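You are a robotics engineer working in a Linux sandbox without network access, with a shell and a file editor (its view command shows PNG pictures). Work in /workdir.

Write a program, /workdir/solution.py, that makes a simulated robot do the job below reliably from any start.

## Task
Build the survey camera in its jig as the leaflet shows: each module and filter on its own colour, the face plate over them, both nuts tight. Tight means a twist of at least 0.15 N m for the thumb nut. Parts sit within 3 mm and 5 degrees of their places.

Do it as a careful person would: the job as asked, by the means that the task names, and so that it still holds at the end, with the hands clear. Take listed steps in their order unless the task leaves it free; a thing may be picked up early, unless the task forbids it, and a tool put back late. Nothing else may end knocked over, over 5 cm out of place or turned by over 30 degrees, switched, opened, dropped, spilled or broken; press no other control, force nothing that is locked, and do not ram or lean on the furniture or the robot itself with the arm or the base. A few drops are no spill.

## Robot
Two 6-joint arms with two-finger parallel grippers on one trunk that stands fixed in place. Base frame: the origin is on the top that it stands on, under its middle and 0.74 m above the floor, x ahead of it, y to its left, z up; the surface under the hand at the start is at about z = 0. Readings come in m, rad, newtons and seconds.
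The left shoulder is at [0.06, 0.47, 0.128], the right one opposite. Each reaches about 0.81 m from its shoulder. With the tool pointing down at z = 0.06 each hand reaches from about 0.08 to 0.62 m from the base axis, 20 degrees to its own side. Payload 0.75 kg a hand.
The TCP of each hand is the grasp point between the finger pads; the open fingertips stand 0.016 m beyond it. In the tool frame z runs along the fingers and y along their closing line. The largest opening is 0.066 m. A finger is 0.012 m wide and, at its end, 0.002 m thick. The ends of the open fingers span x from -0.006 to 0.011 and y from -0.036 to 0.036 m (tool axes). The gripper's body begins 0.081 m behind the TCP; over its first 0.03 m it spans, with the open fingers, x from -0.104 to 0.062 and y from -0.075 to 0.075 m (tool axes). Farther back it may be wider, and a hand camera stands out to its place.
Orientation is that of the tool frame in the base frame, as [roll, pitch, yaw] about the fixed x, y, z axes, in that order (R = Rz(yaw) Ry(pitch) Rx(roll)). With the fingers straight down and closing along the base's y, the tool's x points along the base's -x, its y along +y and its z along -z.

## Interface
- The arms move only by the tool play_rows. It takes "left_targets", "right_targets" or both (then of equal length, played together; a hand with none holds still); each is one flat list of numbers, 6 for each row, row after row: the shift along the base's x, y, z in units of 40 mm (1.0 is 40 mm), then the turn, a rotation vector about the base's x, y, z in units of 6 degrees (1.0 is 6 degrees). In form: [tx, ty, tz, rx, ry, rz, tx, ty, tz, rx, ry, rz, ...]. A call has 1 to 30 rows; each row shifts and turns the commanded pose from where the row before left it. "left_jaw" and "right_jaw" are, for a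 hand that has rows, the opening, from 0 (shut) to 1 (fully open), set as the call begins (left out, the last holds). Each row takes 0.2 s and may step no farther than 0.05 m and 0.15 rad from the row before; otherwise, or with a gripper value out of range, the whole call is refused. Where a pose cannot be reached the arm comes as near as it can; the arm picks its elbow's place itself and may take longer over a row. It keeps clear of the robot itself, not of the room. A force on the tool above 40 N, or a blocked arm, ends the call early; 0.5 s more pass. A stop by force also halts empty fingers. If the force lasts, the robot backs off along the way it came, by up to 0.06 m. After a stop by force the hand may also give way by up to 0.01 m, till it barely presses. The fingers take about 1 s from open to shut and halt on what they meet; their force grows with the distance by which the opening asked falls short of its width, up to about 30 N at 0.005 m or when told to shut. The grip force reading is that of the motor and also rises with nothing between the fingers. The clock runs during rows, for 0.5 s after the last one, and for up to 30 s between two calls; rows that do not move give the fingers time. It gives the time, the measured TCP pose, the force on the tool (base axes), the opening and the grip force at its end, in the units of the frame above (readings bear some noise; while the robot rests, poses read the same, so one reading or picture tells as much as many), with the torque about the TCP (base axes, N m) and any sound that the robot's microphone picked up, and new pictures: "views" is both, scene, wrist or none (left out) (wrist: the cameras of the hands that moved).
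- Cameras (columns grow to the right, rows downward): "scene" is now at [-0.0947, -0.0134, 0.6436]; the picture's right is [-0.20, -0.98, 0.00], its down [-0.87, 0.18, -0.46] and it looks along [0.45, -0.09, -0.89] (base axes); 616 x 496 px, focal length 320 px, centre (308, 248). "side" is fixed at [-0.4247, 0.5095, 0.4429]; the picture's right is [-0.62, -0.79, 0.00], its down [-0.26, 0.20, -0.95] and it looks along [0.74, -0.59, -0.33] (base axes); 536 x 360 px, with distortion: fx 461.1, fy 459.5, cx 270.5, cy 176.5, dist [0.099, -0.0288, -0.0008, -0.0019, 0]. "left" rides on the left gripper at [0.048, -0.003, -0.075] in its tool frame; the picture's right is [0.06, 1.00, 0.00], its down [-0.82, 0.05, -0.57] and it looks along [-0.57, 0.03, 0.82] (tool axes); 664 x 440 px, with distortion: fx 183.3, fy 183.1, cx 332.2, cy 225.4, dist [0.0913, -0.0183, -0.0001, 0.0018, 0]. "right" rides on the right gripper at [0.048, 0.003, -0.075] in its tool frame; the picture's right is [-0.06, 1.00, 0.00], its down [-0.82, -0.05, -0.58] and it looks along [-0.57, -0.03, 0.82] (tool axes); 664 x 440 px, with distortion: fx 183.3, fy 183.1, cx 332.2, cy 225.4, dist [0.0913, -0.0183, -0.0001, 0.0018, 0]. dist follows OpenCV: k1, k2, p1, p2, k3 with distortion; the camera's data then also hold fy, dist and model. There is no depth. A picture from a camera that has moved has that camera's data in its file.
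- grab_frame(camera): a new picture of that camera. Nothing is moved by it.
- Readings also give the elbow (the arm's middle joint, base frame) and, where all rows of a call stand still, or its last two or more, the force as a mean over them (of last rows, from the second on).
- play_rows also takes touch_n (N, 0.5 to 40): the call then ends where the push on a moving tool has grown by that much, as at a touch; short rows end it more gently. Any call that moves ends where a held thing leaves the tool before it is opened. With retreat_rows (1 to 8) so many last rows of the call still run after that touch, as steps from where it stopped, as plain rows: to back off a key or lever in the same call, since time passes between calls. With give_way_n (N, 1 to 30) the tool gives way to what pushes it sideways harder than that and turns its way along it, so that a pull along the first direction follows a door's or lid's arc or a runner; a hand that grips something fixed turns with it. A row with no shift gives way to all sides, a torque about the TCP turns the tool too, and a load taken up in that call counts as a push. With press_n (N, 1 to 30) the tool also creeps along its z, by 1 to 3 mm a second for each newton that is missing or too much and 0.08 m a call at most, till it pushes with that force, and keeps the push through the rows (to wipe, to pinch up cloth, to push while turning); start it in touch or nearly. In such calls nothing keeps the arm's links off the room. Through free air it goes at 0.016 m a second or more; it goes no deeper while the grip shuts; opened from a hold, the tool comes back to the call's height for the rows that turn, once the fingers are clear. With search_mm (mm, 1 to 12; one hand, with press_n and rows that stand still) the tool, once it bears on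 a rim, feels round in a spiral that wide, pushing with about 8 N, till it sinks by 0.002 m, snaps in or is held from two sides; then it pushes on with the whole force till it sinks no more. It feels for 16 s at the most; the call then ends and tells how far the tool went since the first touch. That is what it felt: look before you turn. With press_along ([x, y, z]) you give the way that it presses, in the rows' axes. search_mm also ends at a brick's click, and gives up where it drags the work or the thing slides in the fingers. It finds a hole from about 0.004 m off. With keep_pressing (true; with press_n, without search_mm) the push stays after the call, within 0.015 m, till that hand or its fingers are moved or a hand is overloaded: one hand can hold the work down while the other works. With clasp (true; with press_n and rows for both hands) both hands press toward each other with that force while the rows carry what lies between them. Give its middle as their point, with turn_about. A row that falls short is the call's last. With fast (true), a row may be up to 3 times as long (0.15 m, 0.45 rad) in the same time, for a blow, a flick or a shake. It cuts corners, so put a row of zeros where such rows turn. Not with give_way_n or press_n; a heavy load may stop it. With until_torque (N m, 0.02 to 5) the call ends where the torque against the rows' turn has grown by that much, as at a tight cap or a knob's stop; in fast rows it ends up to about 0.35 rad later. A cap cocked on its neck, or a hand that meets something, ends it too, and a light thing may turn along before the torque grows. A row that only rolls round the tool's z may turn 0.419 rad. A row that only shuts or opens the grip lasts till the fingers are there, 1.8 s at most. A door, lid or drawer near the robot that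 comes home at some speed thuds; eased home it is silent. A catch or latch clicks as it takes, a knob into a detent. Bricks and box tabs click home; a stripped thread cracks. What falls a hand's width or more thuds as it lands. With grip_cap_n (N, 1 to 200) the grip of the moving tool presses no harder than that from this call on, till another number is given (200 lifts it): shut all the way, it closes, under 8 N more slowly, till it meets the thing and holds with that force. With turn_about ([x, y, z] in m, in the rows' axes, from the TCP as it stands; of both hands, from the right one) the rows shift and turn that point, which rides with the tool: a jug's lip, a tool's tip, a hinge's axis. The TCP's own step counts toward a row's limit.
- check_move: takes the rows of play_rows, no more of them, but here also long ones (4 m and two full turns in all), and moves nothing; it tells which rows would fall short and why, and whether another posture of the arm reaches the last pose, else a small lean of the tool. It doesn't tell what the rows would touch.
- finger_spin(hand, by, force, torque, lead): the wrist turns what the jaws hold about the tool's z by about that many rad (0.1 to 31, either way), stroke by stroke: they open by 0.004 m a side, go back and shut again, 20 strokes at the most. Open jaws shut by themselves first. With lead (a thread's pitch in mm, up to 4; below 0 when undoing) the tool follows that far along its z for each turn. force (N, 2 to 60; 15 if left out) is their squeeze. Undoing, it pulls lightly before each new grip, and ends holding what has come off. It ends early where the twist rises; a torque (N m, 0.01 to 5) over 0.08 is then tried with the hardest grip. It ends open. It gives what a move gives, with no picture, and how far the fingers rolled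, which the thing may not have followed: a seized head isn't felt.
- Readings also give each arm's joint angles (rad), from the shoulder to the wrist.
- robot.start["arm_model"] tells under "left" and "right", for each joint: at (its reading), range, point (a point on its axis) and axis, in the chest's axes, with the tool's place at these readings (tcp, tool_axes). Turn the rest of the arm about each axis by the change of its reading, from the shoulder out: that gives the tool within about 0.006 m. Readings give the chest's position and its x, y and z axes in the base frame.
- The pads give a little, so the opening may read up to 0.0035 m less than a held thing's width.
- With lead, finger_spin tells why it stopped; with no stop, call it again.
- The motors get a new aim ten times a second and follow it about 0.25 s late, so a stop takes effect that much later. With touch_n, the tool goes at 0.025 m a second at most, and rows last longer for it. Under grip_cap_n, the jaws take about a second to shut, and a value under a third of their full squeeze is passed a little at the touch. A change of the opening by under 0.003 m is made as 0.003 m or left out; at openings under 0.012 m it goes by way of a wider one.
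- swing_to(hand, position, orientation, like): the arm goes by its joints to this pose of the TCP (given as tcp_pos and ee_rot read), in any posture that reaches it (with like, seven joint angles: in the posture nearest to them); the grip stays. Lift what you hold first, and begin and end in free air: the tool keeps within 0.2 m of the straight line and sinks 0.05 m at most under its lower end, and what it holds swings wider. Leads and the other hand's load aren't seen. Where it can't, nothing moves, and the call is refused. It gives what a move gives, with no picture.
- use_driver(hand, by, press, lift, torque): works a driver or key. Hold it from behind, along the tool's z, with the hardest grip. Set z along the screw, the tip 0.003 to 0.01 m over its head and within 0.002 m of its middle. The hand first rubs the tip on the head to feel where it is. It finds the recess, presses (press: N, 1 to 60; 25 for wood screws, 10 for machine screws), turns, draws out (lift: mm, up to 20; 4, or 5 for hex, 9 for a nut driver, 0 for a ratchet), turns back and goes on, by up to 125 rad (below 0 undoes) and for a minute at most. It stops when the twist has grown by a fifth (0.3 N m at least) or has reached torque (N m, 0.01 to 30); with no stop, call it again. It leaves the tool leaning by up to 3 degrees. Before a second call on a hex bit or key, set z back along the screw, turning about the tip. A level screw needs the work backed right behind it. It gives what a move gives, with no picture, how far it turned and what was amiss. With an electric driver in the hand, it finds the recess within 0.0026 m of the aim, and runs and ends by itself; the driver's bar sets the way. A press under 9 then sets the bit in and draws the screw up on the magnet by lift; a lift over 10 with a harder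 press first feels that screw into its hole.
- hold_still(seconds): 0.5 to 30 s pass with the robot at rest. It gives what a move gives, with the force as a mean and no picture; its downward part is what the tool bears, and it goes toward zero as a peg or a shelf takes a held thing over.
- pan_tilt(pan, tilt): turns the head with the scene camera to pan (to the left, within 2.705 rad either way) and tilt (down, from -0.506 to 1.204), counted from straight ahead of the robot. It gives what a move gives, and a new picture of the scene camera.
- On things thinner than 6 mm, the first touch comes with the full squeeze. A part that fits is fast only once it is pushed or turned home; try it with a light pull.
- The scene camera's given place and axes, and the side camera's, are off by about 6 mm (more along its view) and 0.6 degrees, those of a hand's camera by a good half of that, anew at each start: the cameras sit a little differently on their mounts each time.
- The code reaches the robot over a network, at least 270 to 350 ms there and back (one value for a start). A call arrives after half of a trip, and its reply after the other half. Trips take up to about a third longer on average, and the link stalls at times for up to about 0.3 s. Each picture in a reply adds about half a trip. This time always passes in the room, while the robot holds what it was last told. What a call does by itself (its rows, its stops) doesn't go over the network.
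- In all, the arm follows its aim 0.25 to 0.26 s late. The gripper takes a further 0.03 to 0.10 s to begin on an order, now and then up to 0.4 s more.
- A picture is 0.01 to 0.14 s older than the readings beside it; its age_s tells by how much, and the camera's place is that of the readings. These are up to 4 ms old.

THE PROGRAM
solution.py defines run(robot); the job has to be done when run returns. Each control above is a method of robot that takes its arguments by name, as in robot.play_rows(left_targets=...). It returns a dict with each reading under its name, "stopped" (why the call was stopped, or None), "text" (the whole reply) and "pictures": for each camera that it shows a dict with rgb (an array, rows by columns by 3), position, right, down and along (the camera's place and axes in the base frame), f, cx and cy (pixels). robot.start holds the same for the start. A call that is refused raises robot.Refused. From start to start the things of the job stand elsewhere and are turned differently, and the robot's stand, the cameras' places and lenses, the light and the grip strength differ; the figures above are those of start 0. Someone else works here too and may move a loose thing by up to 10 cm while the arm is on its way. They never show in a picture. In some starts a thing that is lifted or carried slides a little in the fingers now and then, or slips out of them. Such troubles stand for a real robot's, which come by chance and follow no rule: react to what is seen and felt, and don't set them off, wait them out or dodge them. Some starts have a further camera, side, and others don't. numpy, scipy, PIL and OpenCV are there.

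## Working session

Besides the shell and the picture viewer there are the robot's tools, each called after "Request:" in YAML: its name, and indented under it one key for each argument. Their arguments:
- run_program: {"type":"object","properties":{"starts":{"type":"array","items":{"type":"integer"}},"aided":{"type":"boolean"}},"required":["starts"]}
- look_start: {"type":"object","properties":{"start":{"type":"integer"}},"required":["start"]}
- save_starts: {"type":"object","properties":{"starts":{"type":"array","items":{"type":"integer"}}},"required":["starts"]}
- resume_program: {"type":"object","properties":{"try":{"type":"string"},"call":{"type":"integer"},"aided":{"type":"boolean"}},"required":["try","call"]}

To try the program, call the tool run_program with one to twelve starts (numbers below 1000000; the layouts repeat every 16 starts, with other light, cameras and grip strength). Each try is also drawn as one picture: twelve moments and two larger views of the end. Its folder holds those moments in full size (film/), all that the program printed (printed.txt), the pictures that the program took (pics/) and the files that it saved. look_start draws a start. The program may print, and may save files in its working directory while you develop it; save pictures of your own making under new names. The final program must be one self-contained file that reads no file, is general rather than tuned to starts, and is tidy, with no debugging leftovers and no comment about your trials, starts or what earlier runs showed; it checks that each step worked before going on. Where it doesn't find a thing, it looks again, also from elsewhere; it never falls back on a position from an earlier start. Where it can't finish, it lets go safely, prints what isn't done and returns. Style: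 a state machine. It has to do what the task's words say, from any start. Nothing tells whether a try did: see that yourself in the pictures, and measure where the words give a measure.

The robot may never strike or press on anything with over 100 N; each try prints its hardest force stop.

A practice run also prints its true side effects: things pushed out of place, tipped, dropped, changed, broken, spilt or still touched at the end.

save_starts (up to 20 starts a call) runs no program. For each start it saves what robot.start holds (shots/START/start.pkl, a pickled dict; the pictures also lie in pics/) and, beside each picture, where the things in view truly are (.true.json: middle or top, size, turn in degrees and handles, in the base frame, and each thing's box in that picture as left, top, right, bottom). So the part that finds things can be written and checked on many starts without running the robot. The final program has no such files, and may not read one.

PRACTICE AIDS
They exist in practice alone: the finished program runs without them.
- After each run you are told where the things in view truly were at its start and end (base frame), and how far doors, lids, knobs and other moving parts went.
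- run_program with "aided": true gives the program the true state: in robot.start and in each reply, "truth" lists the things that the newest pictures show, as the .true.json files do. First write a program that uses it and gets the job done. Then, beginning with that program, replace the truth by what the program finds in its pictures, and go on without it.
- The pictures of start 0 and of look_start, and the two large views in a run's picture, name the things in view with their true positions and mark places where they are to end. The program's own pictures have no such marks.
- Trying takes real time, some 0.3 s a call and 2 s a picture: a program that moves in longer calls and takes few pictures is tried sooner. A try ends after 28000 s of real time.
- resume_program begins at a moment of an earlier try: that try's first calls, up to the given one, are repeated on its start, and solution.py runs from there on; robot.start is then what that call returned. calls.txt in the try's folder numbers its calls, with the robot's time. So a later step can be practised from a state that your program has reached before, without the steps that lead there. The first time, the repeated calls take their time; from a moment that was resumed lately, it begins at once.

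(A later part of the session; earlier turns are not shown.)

```bash
cd /workdir && cat src/a_geometry.py src/b_shapes.py src/c_parts.py
```

```text
import itertools
from collections import Counter, namedtuple

import cv2
import numpy as np
from scipy import ndimage
from scipy.spatial.transform import Rotation

# ----------------------------------------------------------------------------- geometry

MM = 0.001
DEG = np.pi / 180
X, Y, Z = np.eye(3)


def turn(vector):
    """Rotation matrix of a rotation vector."""
    return cv2.Rodrigues(np.asarray(vector, float))[0]


def turn_of(matrix):
    """Rotation vector of a rotation matrix."""
    return Rotation.from_matrix(matrix).as_rotvec()


def unit(vector):
    vector = np.asarray(vector, float)
    return vector / np.maximum(np.linalg.norm(vector, axis=-1, keepdims=True), 1e-12)


def square_up(matrix):
    u, _, vt = np.linalg.svd(np.asarray(matrix, float))
    return u @ vt


def wrap(angle, period=2 * np.pi):
    return (angle + period / 2) % period - period / 2


class Pose:
    """A rigid transform: position p and rotation matrix R."""

    def __init__(self, p=(0, 0, 0), R=np.eye(3)):
        self.p, self.R = np.array(p, float), np.array(R, float)

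    @staticmethod
    def flat(x, y, z=0.0, yaw=0.0):
        return Pose((x, y, z), turn(Z * yaw))

    def __matmul__(self, other):
        if isinstance(other, Pose):
            return Pose(self.p + self.R @ other.p, self.R @ other.R)
        return np.asarray(other, float) @ self.R.T + self.p

    @property
    def inv(self):
        return Pose(-self.R.T @ self.p, self.R.T)

    @property
    def yaw(self):
        return np.arctan2(self.R[1, 0], self.R[0, 0])

    @property
    def lean(self):
        return np.arccos(np.clip(self.R[2, 2], -1, 1))

    def moved(self, shift):
        return Pose(self.p + shift, self.R)

    def nudged(self, twist):
        """Shifted and turned about its own origin, by a twist in the outer axes."""
        return Pose(self.p + twist[:3], turn(twist[3:]) @ self.R)

    def twist_to(self, other):
        return np.r_[other.p - self.p, turn_of(other.R @ self.R.T)]


# ----------------------------------------------------------------------------- shapes of the parts

# An upright cylinder or box. Three paints are special: "hole" is cut out of the other solids of its
# shape, "line" is only a thin dark outline, and "skip" hides things but has no edges of its own.
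Solid = namedtuple("Solid", "round x y hx hy z0 z1 paint")
FILM = 0.02 * MM


def disc(paint, diameter, z0, z1, x=0.0, y=0.0):
    return Solid(True, x, y, diameter / 2, diameter / 2, z0, z1, paint)


def block(paint, sx, sy, z0, z1, x=0.0, y=0.0):
    return Solid(False, x, y, sx / 2, sy / 2, z0, z1, paint)


def span_inside(solid, eye, rays):
    """Where rays from eye enter and leave a solid (enter > leave for a miss)."""
    rays = np.where(np.abs(rays) < 1e-12, 1e-12, rays)
    origin = eye - (solid.x, solid.y, 0)
    a = (np.array([-solid.hx, -solid.hy, solid.z0]) - origin) / rays
    b = (np.array([solid.hx, solid.hy, solid.z1]) - origin) / rays
    enter, leave = np.minimum(a, b).max(-1), np.maximum(a, b).min(-1)
    if solid.round:
        square = rays[..., 0] ** 2 + rays[..., 1] ** 2
        middle = -(rays[..., :2] @ origin[:2]) / square
        half = middle ** 2 - (origin[:2] @ origin[:2] - solid.hx ** 2) / square
        root = np.sqrt(np.maximum(half, 0))
        enter = np.maximum(enter, middle - root)
        leave = np.where(half > 0, np.minimum(leave, middle + root), -np.inf)
    return enter, leave


def cast(scene, eye, rays):
    """Distance and paint of the first thing on each ray; scene is a list of (shape, pose)."""
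    depth = np.full(rays.shape[:-1], np.inf)
    paint = np.full(rays.shape[:-1], "", dtype="U8")
    for shape, pose in scene:
        own_eye, own_rays = pose.inv @ eye, rays @ pose.R
        holes = [span_inside(s, own_eye, own_rays) for s in shape if s.paint == "hole"]
        for solid in shape:
            if solid.paint in ("hole", "line"):
                continue
            enter, leave = span_inside(solid, own_eye, own_rays)
            for hole_in, hole_out in holes:
                enter = np.where((hole_in <= enter) & (enter < hole_out), hole_out, enter)
            hit = (enter < leave) & (enter > 0) & (enter < depth)
            depth[hit], paint[hit] = enter[hit], solid.paint
    return depth, paint


def wire(shape, eye, step):
    """Points and tangents along all lines of a shape that may show as edges from eye."""
    points, tangents = [np.zeros((0, 3))], [np.zeros((0, 3))]

    def line(a, b):
        a, b = np.array(a), np.array(b)
        length = np.linalg.norm(b - a)
        margin = min(1.5 * MM, length / 4) / length
        share = np.linspace(margin, 1 - margin, max(2, int(length / step)))[:, None]
        points.append(a + (b - a) * share)
        tangents.append(np.tile((b - a) / length, (len(share), 1)))

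    for s in shape:
        tall = s.z1 - s.z0 > 0.5 * MM
        levels = (s.z0, s.z1) if tall else (s.z1,)
        if s.round:
            angle = np.linspace(0, 2 * np.pi, max(8, int(2 * np.pi * s.hx / step)), endpoint=False)
            ring = np.c_[np.cos(angle), np.sin(angle), 0 * angle]
            for z in levels:
                points.append(ring * s.hx + (s.x, s.y, z))
                tangents.append(np.cross(Z, ring))
            off = eye[:2] - (s.x, s.y)
            spread = np.arccos(min(1.0, s.hx / max(np.linalg.norm(off), 1e-9)))
            sides = np.arctan2(off[1], off[0]) + np.array([-spread, spread])
            posts = np.c_[s.x + s.hx * np.cos(sides), s.y + s.hx * np.sin(sides)]
        else:
            posts = np.array([(s.x + i * s.hx, s.y + j * s.hy) for i, j in ((1, 1), (-1, 1), (-1, -1), (1, -1))])
            for z in levels:
                for a, b in zip(posts, np.roll(posts, 1, 0)):
                    line((*a, z), (*b, z))
        if s.z1 - s.z0 > 4 * MM:
            for post in posts:
                line((*post, s.z0), (*post, s.z1))
    return np.vstack(points), np.vstack(tangents)



COLOURS = ("red", "green", "blue", "purple")
CORNERS = ((1, 1), (1, -1), (-1, 1), (-1, -1))
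PITCH = 25 * MM            # pockets lie this far from the housing's middle, along both axes
STUD = 68 * MM             # and the studs this far along its y
RIM = 28.5 * MM            # heights above the table
FLOOR = 16 * MM
POST_TOP = 45.6 * MM
STUD_TOP = 55 * MM
BODY = 26 * MM             # height of a module without its lens barrel
BARREL_TOP = 36.8 * MM
SHEET = 2.8 * MM           # thickness of the face plate
SEAT = FLOOR + 0.5 * MM    # underside of a seated module
LEAFLET_WIDTH = 0.42
LEAFLET_LEAN = 20 * DEG
LEAFLET = [block("skip", 0.15, LEAFLET_WIDTH, 0, 0.285, 0.075)]
JIG = [block("white", 136 * MM, 178 * MM, 0, 8 * MM), block("white", 118 * MM, 118 * MM, 8 * MM, 18 * MM)]
MAST = [disc("skip", 0.1, 0, 0.02), disc("skip", 0.07, 0, 0.7)]
ARM_BASE = [disc("skip", 0.19, 0, 0.17)]
TABLE = [block("skip", 2, 2, -0.1, 0)]


def housing_shape(frames):
    shape = [block("white", 100 * MM, 100 * MM, 8 * MM, RIM)]
    for (i, j), colour in zip(CORNERS, frames):
        shape.append(block(colour, 39.85 * MM, 39.85 * MM, RIM, RIM + FILM, i * PITCH, j * PITCH))
        shape.append(block("hole", 31.3 * MM, 31.3 * MM, FLOOR, RIM + 2 * FILM, i * PITCH, j * PITCH))
    for side in (-1, 1):
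        shape.append(disc("white", 14 * MM, 8 * MM, POST_TOP, 0, side * STUD))
        shape.append(disc("skip", 5 * MM, POST_TOP, STUD_TOP, 0, side * STUD))
    return shape


def module_shape(colour):
    screws = [disc("white", 3 * MM, BODY, BODY + FILM, i * 11.95 * MM, j * 11.95 * MM) for i, j in CORNERS]
    return [block(colour, 29.2 * MM, 29.2 * MM, 0, BODY), disc("black", 15.6 * MM, BODY, BARREL_TOP), *screws]


def filter_shape(colour):
    return [disc(colour, 28.7 * MM, 0, 2 * MM), disc(colour, 21.85 * MM, 2 * MM, 15.7 * MM),
            disc(colour, 17.9 * MM, 15.7 * MM, 18.3 * MM), disc("line", 15.85 * MM, 18.3 * MM, 18.3 * MM)]


def plate_shape(paint="black"):
    shape = [block(paint, 156 * MM, 92.3 * MM, 0, SHEET), block(paint, 14 * MM, 14 * MM, SHEET, 25 * MM),
             disc("red", 10.8 * MM, 25 * MM, 25 * MM + FILM)]
    shape += [disc("hole", 23.65 * MM, -FILM, SHEET + FILM, i * PITCH, j * PITCH) for i, j in CORNERS]
    return shape + [disc("hole", 5.6 * MM, -FILM, SHEET + FILM, i * STUD, 0) for i in (-1, 1)]


def nut_shape(paint="gold"):
    """Only its top has a colour of its own; the sides mirror what is around."""
    return [disc(paint, 23.3 * MM, 20.7 * MM, 21.1 * MM), disc("skip", 23.2 * MM, 9.3 * MM, 20.7 * MM),
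            disc("skip", 14 * MM, 0, 9.3 * MM), disc("black", 5.1 * MM, 21.1 * MM, 21.1 * MM + FILM)]


# width: what the jaws read on it; opening, release: the jaws before taking it and after letting it go;
# tips: the fingertips' height over its underside; pad: the point of the tool that is put on its axis;
# top: where the gripped stretch ends; period: the turn after which it looks the same (small if round);
# entry: how far above its seat it first meets the work; sunk: below this the work leads it home.
Kind = namedtuple("Kind", "name shape width opening release tips pad top period entry sunk")
MODULE = Kind("camera module", module_shape, 28.7 * MM, 47 * MM, 38 * MM, 8 * MM, (3.3 * MM, 0, 11 * MM), BODY, 90 * DEG, RIM - SEAT, 9 * MM)
FILTER = Kind("lens filter", filter_shape, 20.7 * MM, 42 * MM, 32 * MM, 5 * MM, (3.3 * MM, 0, 11 * MM), 15.7 * MM, 15 * DEG, BARREL_TOP - BODY, 6 * MM)
PLATE = Kind("face plate", plate_shape, 15 * MM, 34 * MM, 24 * MM, 6 * MM, (3.3 * MM, 0, 11 * MM), 25 * MM, 180 * DEG, 15.5 * MM, 5.5 * MM)
NUT = Kind("thumb nut", nut_shape, 22.5 * MM, 41 * MM, 32 * MM, 3 * MM, (0.5 * MM, 0, 4 * MM), 21.2 * MM, 15 * DEG, 0, 0)


def finger_shape(opening):
    """The two fingers in the tool frame, a little generous; edges that they hide are left out."""
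    shape = []
    for back in np.arange(0, 64, 8) * MM:
        far = back + 8 * MM
        x0, x1 = -2.5 * MM - 0.36 * far, 9.7 * MM + 0.2 * far
        y0, y1 = opening / 2 - 0.5 * MM + 0.09 * back, opening / 2 + 3 * MM + 0.5 * far
        for side in (-1, 1):
            shape.append(block("skip", x1 - x0, y1 - y0, 16 * MM - far, 16.5 * MM - back, (x0 + x1) / 2, side * (y0 + y1) / 2))
    return shape


def hand_points(opening):
    """Points on the outside of the fingers, and on that of the gripper's body, in the tool frame."""
    fingers = [(x, side * y, 16 * MM - back)
               for back in np.array([0, 4, 8, 13, 19, 26, 35, 45, 60, 78]) * MM for side in (-1, 1)
               for x in np.linspace(-1.5 * MM - 0.35 * back, 8.7 * MM + 0.2 * back, 3)
               for y in (opening / 2 + 0.1 * back, opening / 2 + 2.5 * MM + 0.5 * min(back, 0.06))]
    body = [(x, y, z) for z in (-0.081, -0.111, -0.15) for x in np.linspace(-0.104, 0.062, 7) for y in np.linspace(-0.075, 0.075, 7)]
    camera = [(x, y, -0.062) for x in (0.034, 0.064) for y in (-0.016, 0.016)]
    return np.array(fingers), np.array(body + camera)


def clearance(points, scene):
    """How far points stay from a list of (shape, pose); below zero where they are inside."""
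    least = 1.0
    for shape, pose in scene:
        own = pose.inv @ points
        for s in shape:
            if s.paint != "hole" and s.z1 - s.z0 > 2 * FILM:
                across = np.abs(own[:, :2] - (s.x, s.y))
                gaps = [np.hypot(*across.T) - s.hx] if s.round else list((across - (s.hx, s.hy)).T)
                gaps = np.array(gaps + [np.maximum(s.z0 - own[:, 2], own[:, 2] - s.z1)])
                least = min(least, (np.linalg.norm(np.maximum(gaps, 0), axis=0) + np.minimum(gaps.max(0), 0)).min())
    return least
```

```bash
cd /workdir && cat src/d_vision.py src/e_survey.py
```

```text
# ----------------------------------------------------------------------------- pictures and edge fitting

def log_colour(rgb):
    return np.log(np.asarray(rgb, np.float32) + 12)


def chroma(rgb):
    """Colour apart from brightness, as a complex number."""
    r, g, b = np.moveaxis(log_colour(rgb), -1, 0)
    return (2 * r - g - b) / 6 ** 0.5 + 1j * (g - b) / 2 ** 0.5


HUES = {"red": 0, "gold": 48, "green": 132, "blue": 212, "purple": 277}
NEUTRAL = ("", "white", "skip")


def likeness(rgb, paint):
    """How strongly colours speak for a paint; about 0 for neutral ones."""
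    if paint in HUES:
        own = chroma(rgb) * np.exp(-1j * HUES[paint] * DEG)
        return np.clip(own.real - 0.8 * np.abs(own.imag), -0.1, 1.1)
    if paint == "black":
        return np.clip(0.6 * (np.log(200) - log_colour(rgb).max(-1)) - 0.6 * np.abs(chroma(rgb)), -0.3, 1.2)
    return np.zeros(np.shape(rgb)[:-1])


class View:
    """A picture, its lens, and the pose of its camera (x right, y down, z along)."""

    def __init__(self, picture, pose=None):
        self.rgb = np.asarray(picture["rgb"], np.float32)
        self.focal = np.array([picture["f"], picture.get("fy") or picture["f"]], float)
        self.centre = np.array([picture["cx"], picture["cy"]], float) - 0.5
        self.dist = np.zeros(5) if picture.get("dist") is None else np.array(picture["dist"], float)
        axes = np.array([picture["right"], picture["down"], picture["along"]], float).T
        self.pose = pose or Pose(picture["position"], square_up(axes))

    def _bend(self, x, y):
        k1, k2, p1, p2, k3 = self.dist
        r2 = np.minimum(x * x + y * y, 4.5)
        gain = 1 + r2 * (k1 + r2 * (k2 + r2 * k3))
        bent = (x * gain + 2 * p1 * x * y + p2 * (r2 + 2 * x * x), y * gain + p1 * (r2 + 2 * y * y) + 2 * p2 * x * y)
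        return np.stack(bent, -1) * self.focal + self.centre

    def pixel(self, points):
        own = self.pose.inv @ points
        depth = np.maximum(own[..., 2], 1e-4)
        return self._bend(own[..., 0] / depth, own[..., 1] / depth)

    def ray(self, pixels):
        flat = (pixels - self.centre) / self.focal
        for _ in range(10 if self.dist.any() else 0):
            flat = flat + 0.9 * (pixels - self._bend(flat[..., 0], flat[..., 1])) / self.focal
        return unit(np.concatenate([flat, np.ones_like(flat[..., :1])], -1)) @ self.pose.R.T

    def on_level(self, pixels, z):
        rays = self.ray(np.asarray(pixels, float))
        return self.pose.p + rays * ((z - self.pose.p[2]) / np.minimum(rays[..., 2:], -1e-3))

    def shows(self, pixels, margin=0):
        height, width = self.rgb.shape[:2]
        return np.all((pixels >= margin) & (pixels <= np.array([width, height]) - 1 - margin), -1)

    def colour(self, pixels):
        return sample(self.rgb, pixels)


def sample(image, pixels):
    """Bilinear values of an image at (column, row) places."""
    height, width = image.shape[:2]
    u = np.clip(pixels[..., 0], 0, width - 1.001)
    v = np.clip(pixels[..., 1], 0, height - 1.001)
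    i, j = u.astype(int), v.astype(int)
    a, b = u - i, v - j
    if image.ndim == 3:
        a, b = a[..., None], b[..., None]
    return (image[j, i] * (1 - a) + image[j, i + 1] * a) * (1 - b) + (image[j + 1, i] * (1 - a) + image[j + 1, i + 1] * a) * b


Edges = namedtuple("Edges", "points normals behind ahead")
Fit = namedtuple("Fit", "pose share count information")
SWELLS = np.array([0.3, 0.4])        # pixels


def visible_edges(view, shape, pose, others=(), step=1.5 * MM, room=1.5):
    """The places where a shape shows a clean change of paint, with the paints on both sides."""
    eye = view.pose.p
    borders, lines = (wire([s for s in shape if s.paint != "skip" and (s.paint == "line") == thin], pose.inv @ eye, step)
                      for thin in (False, True))
    points, tangents = np.hstack([borders, lines])
    thin = np.arange(len(points)) >= len(borders[0])
    pixels = view.pixel(pose @ points)
    along = unit(view.pixel(pose @ (points + tangents * 1e-5)) - pixels)
    normals = np.c_[along[:, 1], -along[:, 0]]
    probes = pixels[:, None] + normals[:, None] * np.array([-room, -0.1, 0.1, room])[:, None]
    depth, paint = cast([(shape, pose), *others], eye, view.ray(probes))
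    own = np.abs(depth[:, 1:3] - np.linalg.norm(pose @ points - eye, axis=1)[:, None]) < 1.5 * MM
    nearest = own[np.arange(len(own)), depth[:, 1:3].argmin(1)]
    coloured = (own & np.isin(paint[:, 1:3], list(HUES))).any(1)
    good = (paint[:, 0] == paint[:, 1]) & ((paint[:, 1] == paint[:, 2]) == thin) & (paint[:, 2] == paint[:, 3])
    good &= nearest & view.shows(pixels, 4) & (coloured | (paint != "skip").all(1)) & ~np.isin(paint, NEUTRAL).all(1)
    paint[thin] = "line"
    return Edges(points[good], normals[good], paint[good, 1], paint[good, 2])


def contrast(edges, colours):
    """For colours sampled across each edge: high on its near side, low on its far side."""
    value = np.zeros(colours.shape[:-1])
    for paint in set(edges.behind) | set(edges.ahead):
        for side, sign in ((edges.behind, 1), (edges.ahead, -1)):
            rows = side == paint
            value[rows] += sign * likeness(colours[rows], paint)
    return value


def find_edges(view, edges, pose, reach):
    """The nearest fitting edge across each expected one: its pixel, and whether there is one."""
    fine, gap = 0.25, 6
    offsets = np.arange(-reach - 2.5, reach + 2.51, fine)
    start = view.pixel(pose @ edges.points)
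    colours = view.colour(start[:, None] + edges.normals[:, None] * offsets[:, None])
    value = contrast(edges, colours)
    drop = np.zeros_like(value)
    drop[:, gap:-gap] = value[:, :-2 * gap] - value[:, 2 * gap:]
    change = ndimage.gaussian_filter1d(colours, 2.5, axis=1, order=1, mode="nearest")
    slope = np.linalg.norm(change, axis=2)
    for side, sign in ((edges.behind, -1), (edges.ahead, 1)):
        slope[side == "gold"] = np.maximum(sign * change[side == "gold"] @ (1, 0, -1), 0)
    thin = edges.behind == "line"
    slope[thin] = drop[thin] = np.maximum(40 * ndimage.gaussian_filter1d(log_colour(colours[thin]).max(-1), 3, axis=1, order=2), 0)
    peak = (slope >= np.roll(slope, 1, 1)) & (slope > np.roll(slope, -1, 1)) & (np.abs(offsets) <= reach)
    merit = np.where(peak & (drop > 0.07), np.minimum(drop, 0.5) * np.sqrt(slope), 0)
    merit *= np.exp(-0.5 * (offsets / reach) ** 2)
    best, rows = np.clip(merit.argmax(1), 1, len(offsets) - 2), np.arange(len(start))
    a, b, c = slope[rows, best - 1], slope[rows, best], slope[rows, best + 1]
    offset = offsets[best] + fine * np.clip(0.5 * (a - c) / np.minimum(a - 2 * b + c, -1e-9), -1, 1)
    return start + edges.normals * offset[:, None], merit[rows, best] > 0


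def slide_search(view, shape, pose, radius, others=(), yaws=(0.0,), stride=2 * MM, axes=(X, Y)):
    """The shift along two axes, and the turn about the upright, that best lay a shape on the picture."""
    grid = np.arange(-radius, radius + 1e-9, stride)
    shifts = grid[:, None, None] * axes[0] + grid[None, :, None] * axes[1]
    shifts = shifts[np.linalg.norm(shifts, axis=2) <= radius + 1e-9]
    soft = cv2.GaussianBlur(view.rgb, (0, 0), 1.0)
    shade = log_colour(soft.max(-1))
    maps, best = {}, (-np.inf, pose)
    for yaw in yaws:
        turned = Pose(pose.p, turn(Z * yaw) @ pose.R)
        edges = shape if isinstance(shape, Edges) else visible_edges(view, shape, turned, others, 2 * MM)
        if len(edges.points) < 6:
            continue
        edges = Edges(*(field[::max(1, len(edges.points) // 90)] for field in edges))
        thin = edges.behind == "line"
        pixels = view.pixel((turned @ edges.points)[:, None] + shifts)
        drop = np.zeros(pixels.shape[:2])
        for paint in (set(edges.behind) | set(edges.ahead)) - {"line"}:
            if paint not in maps:
                maps[paint] = likeness(soft, paint)
            for side, sign in ((edges.behind, 1), (edges.ahead, -1)):
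                rows = side == paint
                across = 2.0 * edges.normals[rows, None]
                drop[rows] += sign * (sample(maps[paint], pixels[rows] - across) - sample(maps[paint], pixels[rows] + across))
        if thin.any():
            across = 2.0 * edges.normals[thin, None]
            left, middle, right = (sample(shade, pixels[thin] + k * across) for k in (-1, 0, 1))
            drop[thin] = 2 * (np.minimum(left, right) - middle)
        score = np.tanh(drop / 0.3).mean(0)
        if score.max() > best[0]:
            best = (score.max(), turned.moved(shifts[score.argmax()]))
    return best[1], best[0]


def fit(view, shape, pose, spread, others=(), prior=None, reaches=(4, 2.5, 1.5, 1.5), step=1.5 * MM):
    """Moves a shape (or given edges) onto a picture. spread says how far it may lie from prior.

    Blur and light let painted areas and thin rings seem a little larger or smaller than they are;
    these two swells are further unknowns.
    """
    prior = prior or pose
    spread = np.asarray(spread, float)
    firmness = np.diag(np.r_[np.zeros(6), SWELLS ** -2])
    firmness[:6, :6] = np.diag(spread ** -2.0) if spread.ndim == 1 else np.linalg.inv(spread)
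    swells = np.zeros(2)
    for reach in reaches:
        edges = shape if isinstance(shape, Edges) else visible_edges(view, shape, pose, others, step)
        if len(edges.points) < 6:
            return Fit(pose, 0.0, 0, np.zeros((6, 6)))
        seen, found = find_edges(view, edges, pose, reach)
        outward = np.c_[np.isin(edges.ahead, NEUTRAL) * 1.0 - np.isin(edges.behind, NEUTRAL), edges.behind == "line"]
        noise = 0.15 * max(1.0, found.sum() / 25) ** 0.5

        def miss(candidate):
            return np.sum((view.pixel(candidate @ edges.points) - seen) * edges.normals, 1) + outward @ swells

        error = miss(pose)
        slopes = np.column_stack([(miss(pose.nudged(d * 1e-5)) - error) / 1e-5 for d in np.eye(6)] + [outward])
        change = np.zeros(8)
        for scale in np.linspace(reach / 2, max(reach / 5, 0.3), 5):
            weight = found / (1 + ((error + slopes @ change) / scale) ** 2) ** 1.5 / noise ** 2
            information = slopes.T @ (slopes * weight[:, None])
            pull = firmness @ np.r_[pose.twist_to(prior), -swells] - slopes.T @ (weight * error)
            change = np.linalg.solve(information + firmness, pull)
        pose, swells = pose.nudged(change[:6]), swells + change[6:]
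    count = int(np.sum(found & (np.abs(miss(pose)) < 0.7)))
    cross = information[:6, 6:]
    return Fit(pose, count / len(found), count, information[:6, :6] - cross @ np.linalg.solve((information + firmness)[6:, 6:], cross.T))

# ----------------------------------------------------------------------------- finding things on the table

CELL = 3 * MM
GROUND = np.stack(np.meshgrid(np.arange(-0.09, 0.78, CELL), np.arange(-0.69, 0.69, CELL), indexing="ij"), -1)
Patch = namedtuple("Patch", "place area dark")


def within_work(place):
    return (place[..., 0] > -0.06) & (place[..., 0] < 0.6) & (np.abs(place[..., 1]) < 0.66)


def footprint(solids, spots):
    """Which of some places (x, y) lie over a list of solids."""
    inside = np.zeros(spots.shape[:-1], bool)
    for s in solids:
        across = np.abs(spots - (s.x, s.y))
        inside |= np.linalg.norm(across, axis=-1) < s.hx if s.round else np.all(across < (s.hx, s.hy), -1)
    return inside


class Survey:
    """A picture of the table, searched for the things of the job."""

    def __init__(self, view, hidden=()):
        self.view = view
        height, width = view.rgb.shape[:2]
        self.pixels = np.stack(np.meshgrid(np.arange(width), np.arange(height)), -1).astype(float)
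        self.rays = view.ray(self.pixels)
        self.spots = view.pose.p + self.rays * ((0.012 - view.pose.p[2]) / np.minimum(self.rays[..., 2:], -1e-3))
        self.open = cast(hidden, view.pose.p, self.rays)[0] == np.inf
        near = self.open & (np.abs(self.spots[..., 0] - 0.27) < 0.25) & (np.abs(self.spots[..., 1]) < 0.6)
        self.soft = cv2.GaussianBlur(view.rgb, (0, 0), 0.7)
        self.table = np.median(self.soft[near], 0) if near.any() else np.full(3, 128.0)
        self.strange = np.clip(np.abs(chroma(self.soft) - chroma(self.table)) / max(0.2, 0.7 * abs(chroma(self.table))), 0, 1)

    def from_above(self, image, z, unseen):
        pixels = self.view.pixel(np.dstack([GROUND, np.full(GROUND.shape[:2], z)]))
        known = self.view.shows(pixels) & (sample(self.open.astype(float), pixels) > 0.5)
        return np.where(known, sample(image, pixels), unseen).astype(np.float32)

    def outline(self, zones, z, yaws, allowed):
        """The flat pose at which weighted zones (weight, solids, cut-outs) best sort things from table."""
        plan = self.from_above(self.strange, z, 0.5)
        half = int(max(np.hypot(abs(s.x) + s.hx, abs(s.y) + s.hy) for _, solids, _ in zones for s in solids) / CELL) + 1
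        grid = np.stack(np.meshgrid(*[np.arange(-half, half + 1) * CELL] * 2, indexing="ij"), -1)
        best = (None, -1.0)
        for yaw in yaws:
            own = grid @ turn(Z * yaw)[:2, :2]
            masks = [(weight, footprint(solids, own) & ~footprint(cuts, own)) for weight, solids, cuts in zones]
            kernel = sum(weight * mask / mask.sum() for weight, mask in masks).astype(np.float32)
            score = np.where(allowed, cv2.filter2D(plan, -1, kernel, borderType=cv2.BORDER_REPLICATE), -1)
            if score.max() > best[1]:
                best = (Pose.flat(*GROUND.reshape(-1, 2)[score.argmax()], 0, yaw), score.max())
        return best

    def leaflet(self):
        """The middle of the leaflet's foot, with x pointing behind it; or None."""
        sheet = [block("", 0.05, LEAFLET_WIDTH, 0, 0, 0.025)]
        front = [block("", 0.03, LEAFLET_WIDTH, 0, 0, -0.015)]
        beside = [block("", 0.03, 0.04, 0, 0, 0.015, side * (LEAFLET_WIDTH / 2 + 0.03)) for side in (-1, 1)]
        pose, score = self.outline([(1, sheet, []), (-0.7, front, []), (-0.3, beside, [])], 0,
                                   np.arange(-45, 46, 3) * DEG, GROUND[..., 0] > 0.3)
        return pose if score > 0.6 else None

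    def housing(self):
        """The housing's pose and the colours of its frames, or None."""
        base = JIG[:1]
        around = [block("", 2 * base[0].hx + 0.04, 2 * base[0].hy + 0.04, 0, 0)]
        jig, score = self.outline([(1, base, []), (-1, around, base)], base[0].z1, np.arange(-90, 90, 3) * DEG,
                                  (np.abs(GROUND[..., 0] - 0.3) < 0.2) & (np.abs(GROUND[..., 1]) < 0.35))
        if score < 0.45:
            return None
        along = np.linspace(-1, 1, 9)
        square = 17.8 * MM * np.array([(t, s) for t in along for s in (-1, 1)] + [(s, t) for t in along for s in (-1, 1)])
        frames = np.array([np.c_[square + PITCH * np.array(corner), np.full(len(square), RIM)] for corner in CORNERS])
        steps = np.arange(-14, 14.1, 1.0) * MM
        shifts = np.stack(np.meshgrid(steps, steps, [0], indexing="ij"), -1).reshape(-1, 3)
        best = (-np.inf,)
        for yaw in np.arange(-6, 6.1, 1.0) * DEG:
            pose = Pose(jig.p, turn(Z * yaw) @ jig.R)
            tints = chroma(self.view.colour(self.view.pixel((pose @ frames)[:, :, None] + shifts))).mean(1)
            tints -= tints.mean(0)
            for order in itertools.permutations(COLOURS):
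                score = sum((tint * np.exp(-1j * HUES[colour] * DEG)).real for tint, colour in zip(tints, order))
                if score.max() > best[0]:
                    best = (score.max(), pose.moved(shifts[score.argmax()]), order)
        return best[1:] if best[0] > 0.25 else None

    def plate(self, allowed):
        """The face plate's pose, or None."""
        sheet, holes = plate_shape()[:1], [s for s in plate_shape() if s.paint == "hole" and s.hx > 5 * MM]
        around = [block("", 2 * sheet[0].hx + 0.03, 2 * sheet[0].hy + 0.03, 0, 0)]
        cores = [s._replace(hx=0.6 * s.hx) for s in holes]
        pose, score = self.outline([(1, sheet, holes), (-0.55, around, sheet), (-0.45, cores, [])], SHEET,
                                   np.arange(-90, 90, 4) * DEG, allowed)
        return pose if score > 0.55 else None

    def patches(self, paint, known):
        """The small patches of a paint that lie on the table, those on known things left out."""
        value = likeness(self.soft, paint) - max(likeness(self.table, paint), 0)
        if paint == "gold":
            value = likeness(self.soft * (self.table.mean() / self.table) ** 0.3, paint)
        labels = ndimage.label((value > 0.16) & self.open)[0]
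        found = []
        for index, box in enumerate(ndimage.find_objects(labels), 1):
            box = tuple(slice(max(side.start - 6, 0), side.stop + 6) for side in box)
            own = labels[box] == index
            if not 4 <= own.sum() <= 5000:
                continue
            own[own] = cast(known, self.view.pose.p, self.rays[box][own])[0] == np.inf
            own &= value[box] > 0.45 * value[box][own].max(initial=0)
            if own.sum() < 4:
                continue
            place = self.spots[box][own].mean(0)
            seen = self.view.pose.inv @ place
            area = own.sum() * seen[2] ** 3 / np.linalg.norm(seen) / self.view.focal.prod()
            close = ndimage.binary_dilation(own, iterations=3)
            around = ndimage.binary_dilation(own, iterations=6) & ~close
            if within_work(place) and area < 2500 * MM ** 2 and np.sum(self.strange[box][around] < 0.6) > 0.62 * around.sum():
                dark = np.percentile(self.soft[box][close].max(-1), 2) / np.median(self.soft[box][around].max(-1))
                found.append(Patch(place * (1, 1, 0), area, dark))
        merged = []
        for patch in sorted(found, key=lambda patch: -patch.area):
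            twin = next((k for k, other in enumerate(merged) if np.linalg.norm(other.place - patch.place) < 28 * MM), None)
            if twin is None:
                merged.append(patch)
            else:
                merged[twin] = merged[twin]._replace(area=merged[twin].area + patch.area)
        return [patch for patch in merged if patch.area > 120 * MM ** 2]
```

```bash
cd /workdir && cat src/f_arm.py
```

```text
# ----------------------------------------------------------------------------- the arms

JOINTS = [0, 1, 3, 4, 5, 6]          # the readings list a seventh, fixed joint
DOWN = np.diag([-1.0, 1.0, -1.0])
OPENING = 66 * MM
TIP = np.array([3.6, 0, 16]) * MM    # middle of the fingertips' end in the tool frame
PLAY = np.array([2, 18, 4, 1.5, 2.2, 2]) * 1e-3      # half of each joint's friction band, rad
WOUND = 2.85                         # a stroke of the wrist goes from this roll to its opposite
ENCODER = 0.5e-3                     # noise of a joint reading, rad
# Expected size of an arm's errors: joint zeros, sag per metre of lever, its stand, its camera's mount.
ERROR_SIZES = np.r_[[0.04] * 6, [0.025] * 6, [0.012, 0.012, 0.004, 0.005, 0.005, 0.01], [0.004] * 3, [0.007] * 3]


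class Halted(Exception):
    """A move could not be made, or ended early."""


def twist_map(lever):
    """Carries a twist about one point over to a point that lies lever away from it."""
    matrix = np.eye(6)
    matrix[:3, 3:] = np.cross(np.eye(3), lever).T
    return matrix


def finger_edges(view, opening):
    """The outline of the two fingertips, in the tool frame, as the hand's camera sees it."""
    points, normals = [], []
    for side in (-1, 1):
        front = np.array([8.65 * MM, side * opening / 2, TIP[2]])
        back = np.array([-1.45 * MM, side * opening / 2, TIP[2]])
        outer, inner = np.array([0.19, side * 0.485, -1]), np.array([-0.354, side * 0.099, -1])
        lines = ((0.8 * front + 0.2 * back, 0.2 * front + 0.8 * back, -side),
                 (front + side * MM * Y + outer * 3 * MM, front + side * MM * Y + outer * 22 * MM, side),
                 (back + inner * 2 * MM, back + inner * 25 * MM, -side))
        for a, b, sign in lines:
            along = unit(view.pixel(b) - view.pixel(a))
            points.append(np.linspace(a, b, 14))
            normals.append(np.tile(sign * np.array([along[1], -along[0]]), (14, 1)))
    count = 14 * len(points)
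    return Edges(np.vstack(points), np.vstack(normals), np.full(count, "black"), np.full(count, ""))


class Chain:
    """The joints of one arm, and its errors as far as they are known."""

    def __init__(self, start, side):
        model = start["arm_model"][side]
        chest = Pose(start["chest position"], square_up(np.array(start["chest axes"]).T))
        self.rest = np.array(model["at"])[JOINTS]
        self.limits = np.array(model["range"])[JOINTS]
        self.points = chest @ np.array(model["point"])[JOINTS]
        self.axes = unit(np.array(model["axis"])[JOINTS] @ chest.R.T)
        self.tool = chest @ Pose(model["tcp"], square_up(np.array(model["tool_axes"]).T))
        self.shoulder = self.points[1]
        self.errors = np.zeros(len(ERROR_SIZES))

    def nominal(self, q):
        """Tool pose and Jacobian as the robot itself reckons them."""
        link, points, axes = Pose(), [], []
        for point, axis, angle in zip(self.points, self.axes, q - self.rest):
            points.append(link @ point)
            axes.append(link.R @ axis)
            R = turn(axis * angle)
            link = link @ Pose(point - R @ point, R)
        tool = link @ self.tool
        return tool, np.vstack([np.cross(axes, tool.p - np.array(points)).T, np.array(axes).T])

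    def actual(self, q):
        """Tool pose and Jacobian with the errors taken in."""
        lever = -self.nominal(q)[1][2]
        tool, jacobian = self.nominal(q + self.errors[:6] + self.errors[6:12] * lever)
        stand = Pose(self.shoulder).nudged(self.errors[12:18]) @ Pose(-self.shoulder)
        return stand @ tool, jacobian

    @staticmethod
    def solve(forward, target, q):
        """Joint angles that bring forward to target, or None."""
        q = np.array(q, float)
        for _ in range(30):
            tool, jacobian = forward(q)
            miss = tool.twist_to(target)
            if np.abs(miss).max() < 2e-5:
                return q
            change = np.linalg.solve(jacobian.T @ jacobian + 1e-6 * np.eye(6), jacobian.T @ miss)
            q += change * min(1.0, 0.5 / np.abs(change).max())
        return None

    def reach(self, target):
        """Joint angles, elbow up and well inside their ranges, for a true tool pose; or None."""
        wrist = target.p - 0.2 * target.R[:, 2] - self.shoulder
        share = np.linalg.norm(wrist) / 0.606
        if not 0.27 < share < 0.99:
            return None
        heading = np.arctan2(wrist[1], wrist[0])
        bend = 2 * np.arccos(share)
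        rise = np.arctan2(wrist[2], np.hypot(*wrist[:2]))
        q = np.array([heading * np.sign(self.axes[0, 2]), 1.37 - rise - bend / 2, bend + 0.2, 0, 1.3, 0])
        guess, jacobian = self.actual(q)
        q[5] = wrap(guess.yaw - target.yaw) * -np.sign(jacobian[5, 5])
        q = self.solve(self.actual, target, q)
        if q is None:
            return None
        q[5] = wrap(q[5])
        return q if self.allows(q, 0.12) else None

    def allows(self, q, margin):
        inside = np.all(q > self.limits[:, 0] + margin) and np.all(q < self.limits[:, 1] - margin)
        return inside and q[2] > 0.36 + margin and q[4] > 0.18 + margin and abs(q[3]) < 1.42 - margin

    def glide(self, q, target):
        """Joint path along a straight line to target, rolling the way that the wrist allows; or None."""
        end = self.reach(target)
        if end is None:
            return None
        start, jacobian = self.actual(q)
        spin = np.sign(jacobian[5, [0, 5]]) @ (end - q)[[0, 5]]
        rest = turn_of(turn(-Z * spin) @ target.R @ start.R.T)
        spin += rest[2]
        rest = turn_of(turn(-Z * spin) @ target.R @ start.R.T)
        count = int(max(np.linalg.norm(target.p - start.p) / 0.03, (abs(spin) + np.linalg.norm(rest)) / 0.115)) + 1
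        path = []
        for share in np.arange(1, count + 1) / count:
            pose = Pose(start.p + (target.p - start.p) * share, turn(Z * spin * share) @ turn(rest * share) @ start.R)
            last, q = q, self.solve(self.actual, pose, q)
            if q is None or not self.allows(q, 0.02) or np.abs(q - last).max() > 0.5:
                return None
            path.append(q)
        return path


class Friction:
    """How far each joint trails its command: a steady sag, plus or minus the play of its friction."""

    def __init__(self):
        self.state = np.c_[np.zeros(6), PLAY]
        self.spread = np.array([np.diag([8e-3, 0.3 * play]) ** 2 for play in PLAY])

    def lag(self, way):
        return self.state[:, 0] + way * self.state[:, 1]

    def learn(self, way, went, lag):
        self.spread[:, 0, 0] += min(6e-3, 0.3e-3 + 0.02 * np.linalg.norm(went[:5])) ** 2
        self.spread[:, 1, 1] += (0.03 * PLAY) ** 2
        surprise = lag - self.lag(way)
        for j in np.flatnonzero((way * went > 1.5e-3) | (way * surprise > 0)):
            slope = np.array([1, way[j]])
            noise = min(5e-3, 1e-3 + 0.015 * abs(went[j]))
            gain = self.spread[j] @ slope / (slope @ self.spread[j] @ slope + noise ** 2)
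            self.state[j] += gain * surprise[j]
            self.spread[j] -= np.outer(gain, slope @ self.spread[j])
        self.state = np.c_[np.clip(self.state[:, 0], -0.06, 0.06), np.clip(self.state[:, 1], 0.2 * PLAY, 2.5 * PLAY)]


class Arm:
    """One arm: its readings, its camera, and moves that allow for the friction of its joints."""

    def __init__(self, robot, side):
        self.robot, self.side = robot, side
        self.chain = Chain(robot.start, side)
        self.read(robot.start)
        self.aim = self.q.copy()                 # the joints' command
        self.friction = Friction()
        self.sense = np.sign(self.chain.nominal(self.q)[1][5, 5])      # the wrists mirror each other
        given = View(robot.start["pictures"].get(side) or robot.grab_frame(camera=side)["pictures"][side])
        self.given_mount = self.chain.nominal(self.q)[0].inv @ given.pose
        self.sightings = []                      # (joints, camera pose, information) from the housing
        self.finger_fit = None

    # readings and calibration

    def read(self, reply):
        self.reply = reply
        q = np.array(reply[self.side + "_joint angles"])[JOINTS]
        told = Pose(reply[self.side + "_tcp_pos"], Rotation.from_euler("xyz", reply[self.side + "_ee_rot"]).as_matrix())
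        tool, jacobian = self.chain.nominal(q)
        weight = np.array([3.0] * 3 + [1.0] * 3)
        scaled = jacobian * weight[:, None]
        self.q = q + np.linalg.solve(scaled.T @ scaled + 0.3 * np.eye(6), scaled.T @ (weight * tool.twist_to(told)))
        self.width = reply[self.side + "_grip_width"]
        self.twist = reply[self.side + "_torque"][2]

    @property
    def tool(self):
        return self.chain.actual(self.q)[0]

    @property
    def stroke(self):
        """How far the wrist can still turn clockwise."""
        return WOUND + self.sense * self.aim[5]

    @property
    def mount(self):
        return self.given_mount.nudged(self.chain.errors[18:])

    @property
    def fingers(self):
        return finger_shape(self.width), self.tool

    def look(self):
        self.play([self.aim], views="wrist")
        return View(self.reply["pictures"][self.side], self.tool @ self.mount)

    def sight_fingers(self, pictures):
        """Finds where the camera sits on the hand from pictures of the open fingers."""
        view = View(self.reply["pictures"][self.side], self.mount)
        view.rgb = np.median(pictures, 0).astype(np.float32)
        edges = finger_edges(view, self.width)
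        start = slide_search(view, edges, Pose(), 10 * MM, stride=MM)[0]
        found = fit(view, edges, start, [0.005] * 3 + [0.01] * 3, prior=Pose(), reaches=(6, 4, 3, 2, 1.5))
        if found.share > 0.6:
            carry = np.linalg.inv(twist_map(view.pose.p - found.pose.p))
            self.finger_fit = (found.pose.inv @ view.pose, carry.T @ found.information @ carry)
        return found.share > 0.6

    def sight_housing(self, view, found, housing):
        """Takes a fit of the housing as a measurement of the camera's pose."""
        camera = housing @ found.pose.inv @ view.pose
        carry = np.linalg.inv(twist_map(view.pose.p - found.pose.p))
        self.sightings.append((self.q.copy(), camera, carry.T @ found.information @ carry))
        self.calibrate()

    def calibrate(self):
        chain = self.chain
        for _ in range(3):
            normal = np.diag(ERROR_SIZES ** -2.0)
            pull = -normal @ chain.errors
            for q, seen, information in self.sightings:
                tool, jacobian = chain.actual(q)
                camera = tool @ self.mount
                joints = twist_map(camera.p - tool.p) @ jacobian
                slopes = np.hstack([joints, joints * -jacobian[2], twist_map(camera.p - chain.shoulder),
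                                    np.kron(np.eye(2), tool.R)])
                scatter = joints @ joints.T * (1.5 * ENCODER) ** 2 + np.diag([0.1 * MM] * 3 + [1e-3] * 3) ** 2
                weight = information @ np.linalg.inv(np.eye(6) + scatter @ information)
                normal += slopes.T @ weight @ slopes
                pull += slopes.T @ weight @ camera.twist_to(seen)
            if self.finger_fit:
                seen, information = self.finger_fit
                normal[18:, 18:] += information
                pull[18:] += information @ self.mount.twist_to(seen)
            chain.errors = chain.errors + np.linalg.solve(normal, pull)

    # moves

    def play(self, aims, jaw=None, **options):
        """Runs the joints' command through a list of aims, one row each."""
        poses = [self.chain.nominal(q)[0] for q in [self.aim, *aims]]
        scale = np.array([0.04] * 3 + [6 * DEG] * 3)
        rows = [a.twist_to(b) / scale for a, b in zip(poses, poses[1:])]
        if jaw is not None:
            options[self.side + "_jaw"] = float(np.clip(jaw / OPENING, 0, 1))
        for first in range(0, len(rows), 30):
            options[self.side + "_targets"] = np.ravel(rows[first:first + 30]).tolist()
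            self.read(self.robot.play_rows(**options))
            if self.reply["stopped"]:
                self.aim = self.q + self.friction.lag(0)
                raise Halted(self.reply["stopped"])
            self.aim = np.array(aims[first:first + 30][-1])

    def grip(self, jaw):
        self.play([self.aim] * 2, jaw)

    def roll(self, angle, step, **options):
        """Turns the last joint alone, counter-clockwise as seen from above."""
        count = max(1, int(np.ceil(abs(angle) / step - 1e-6)))
        self.play([self.aim + np.eye(6)[5] * self.sense * angle * (k + 1) / count for k in range(count)], **options)

    def unwind(self, step=0.4):
        self.roll(2 * WOUND - self.stroke, step)

    def wind(self, angle, step):
        """Turns what the fingers hold clockwise; True if the twist rose and ended the turn."""
        try:
            self.roll(-angle, step, until_torque=0.1)
        except Halted as stop:
            if "torque" not in str(stop):
                raise
            return True
        return False

    def anchor(self):
        """Makes the robot's command and the aim kept here agree again."""
        pose = self.chain.nominal(self.aim)[0]
        self.read(self.robot.swing_to(hand=self.side, position=pose.p.tolist(), like=np.insert(self.q, 2, 0).tolist(),
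                                      orientation=Rotation.from_matrix(pose.R).as_euler("xyz").tolist()))

    def follow(self, path, jaw=None, learn=True):
        """Leads the joints along a path of wanted readings, each pulled through its friction band."""
        before, aims, last = self.q.copy(), [], self.aim
        way = np.zeros(6)
        for a, b in zip([before, *path], path):
            way = np.where(np.abs(b - a) > 0.4e-3, np.sign(b - a), way)
            goal = b + self.friction.lag(way)
            step = self.chain.nominal(last)[0].twist_to(self.chain.nominal(goal)[0])
            count = int(np.ceil(max(np.linalg.norm(step[:3]) / 0.035, np.linalg.norm(step[3:]) / 0.13, 1e-6)))
            aims += [last + (goal - last) * (k + 1) / count for k in range(count)]
            last = goal
        self.play(aims + [last] * 3 + [path[-1] + self.friction.lag(0)], jaw)
        if np.abs(self.q - path[-1]).max() > 0.07:
            self.aim = self.q + self.friction.lag(0)
            raise Halted("the arm fell short")
        if learn:
            self.friction.learn(way, self.q - before, last - self.q)

    def line(self, target, jaw=None, gently=False):
        """A straight move of the tool to a true pose; a gentle one is slow and may end in touch."""
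        start, path, q = self.tool, [], self.q
        twist = start.twist_to(target)
        count = int(np.ceil(max(np.linalg.norm(twist[:3]) / (0.003 if gently else 0.02), np.linalg.norm(twist[3:]) / 0.12, 1e-6)))
        for k in range(count):
            q = Chain.solve(self.chain.actual, start.nudged(twist * (k + 1) / count), q)
            if q is None:
                raise Halted("out of reach")
            path.append(q)
        self.follow(path, jaw, learn=not gently)

    def press(self, depth):
        """Lowers the tool by the shoulder alone, which pushes straight down on what it meets."""
        step = -np.eye(6)[1] * depth / self.chain.actual(self.q)[1][2, 1]
        self.follow([self.q + step * share for share in np.linspace(0, 1, int(depth / (3 * MM)) + 2)[1:]], learn=False)

    def settle(self, target, tolerance, point=TIP, tries=4):
        """Corrects the tool until a point that rides with it is at its place."""
        for _ in range(tries):
            tool = self.tool
            miss = target @ point - tool @ point
            if max(np.hypot(*miss[:2]), abs(miss[2]) / 2, np.linalg.norm(tool.twist_to(target)[3:]) * 0.04) < tolerance:
                return
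            self.line(target)
```

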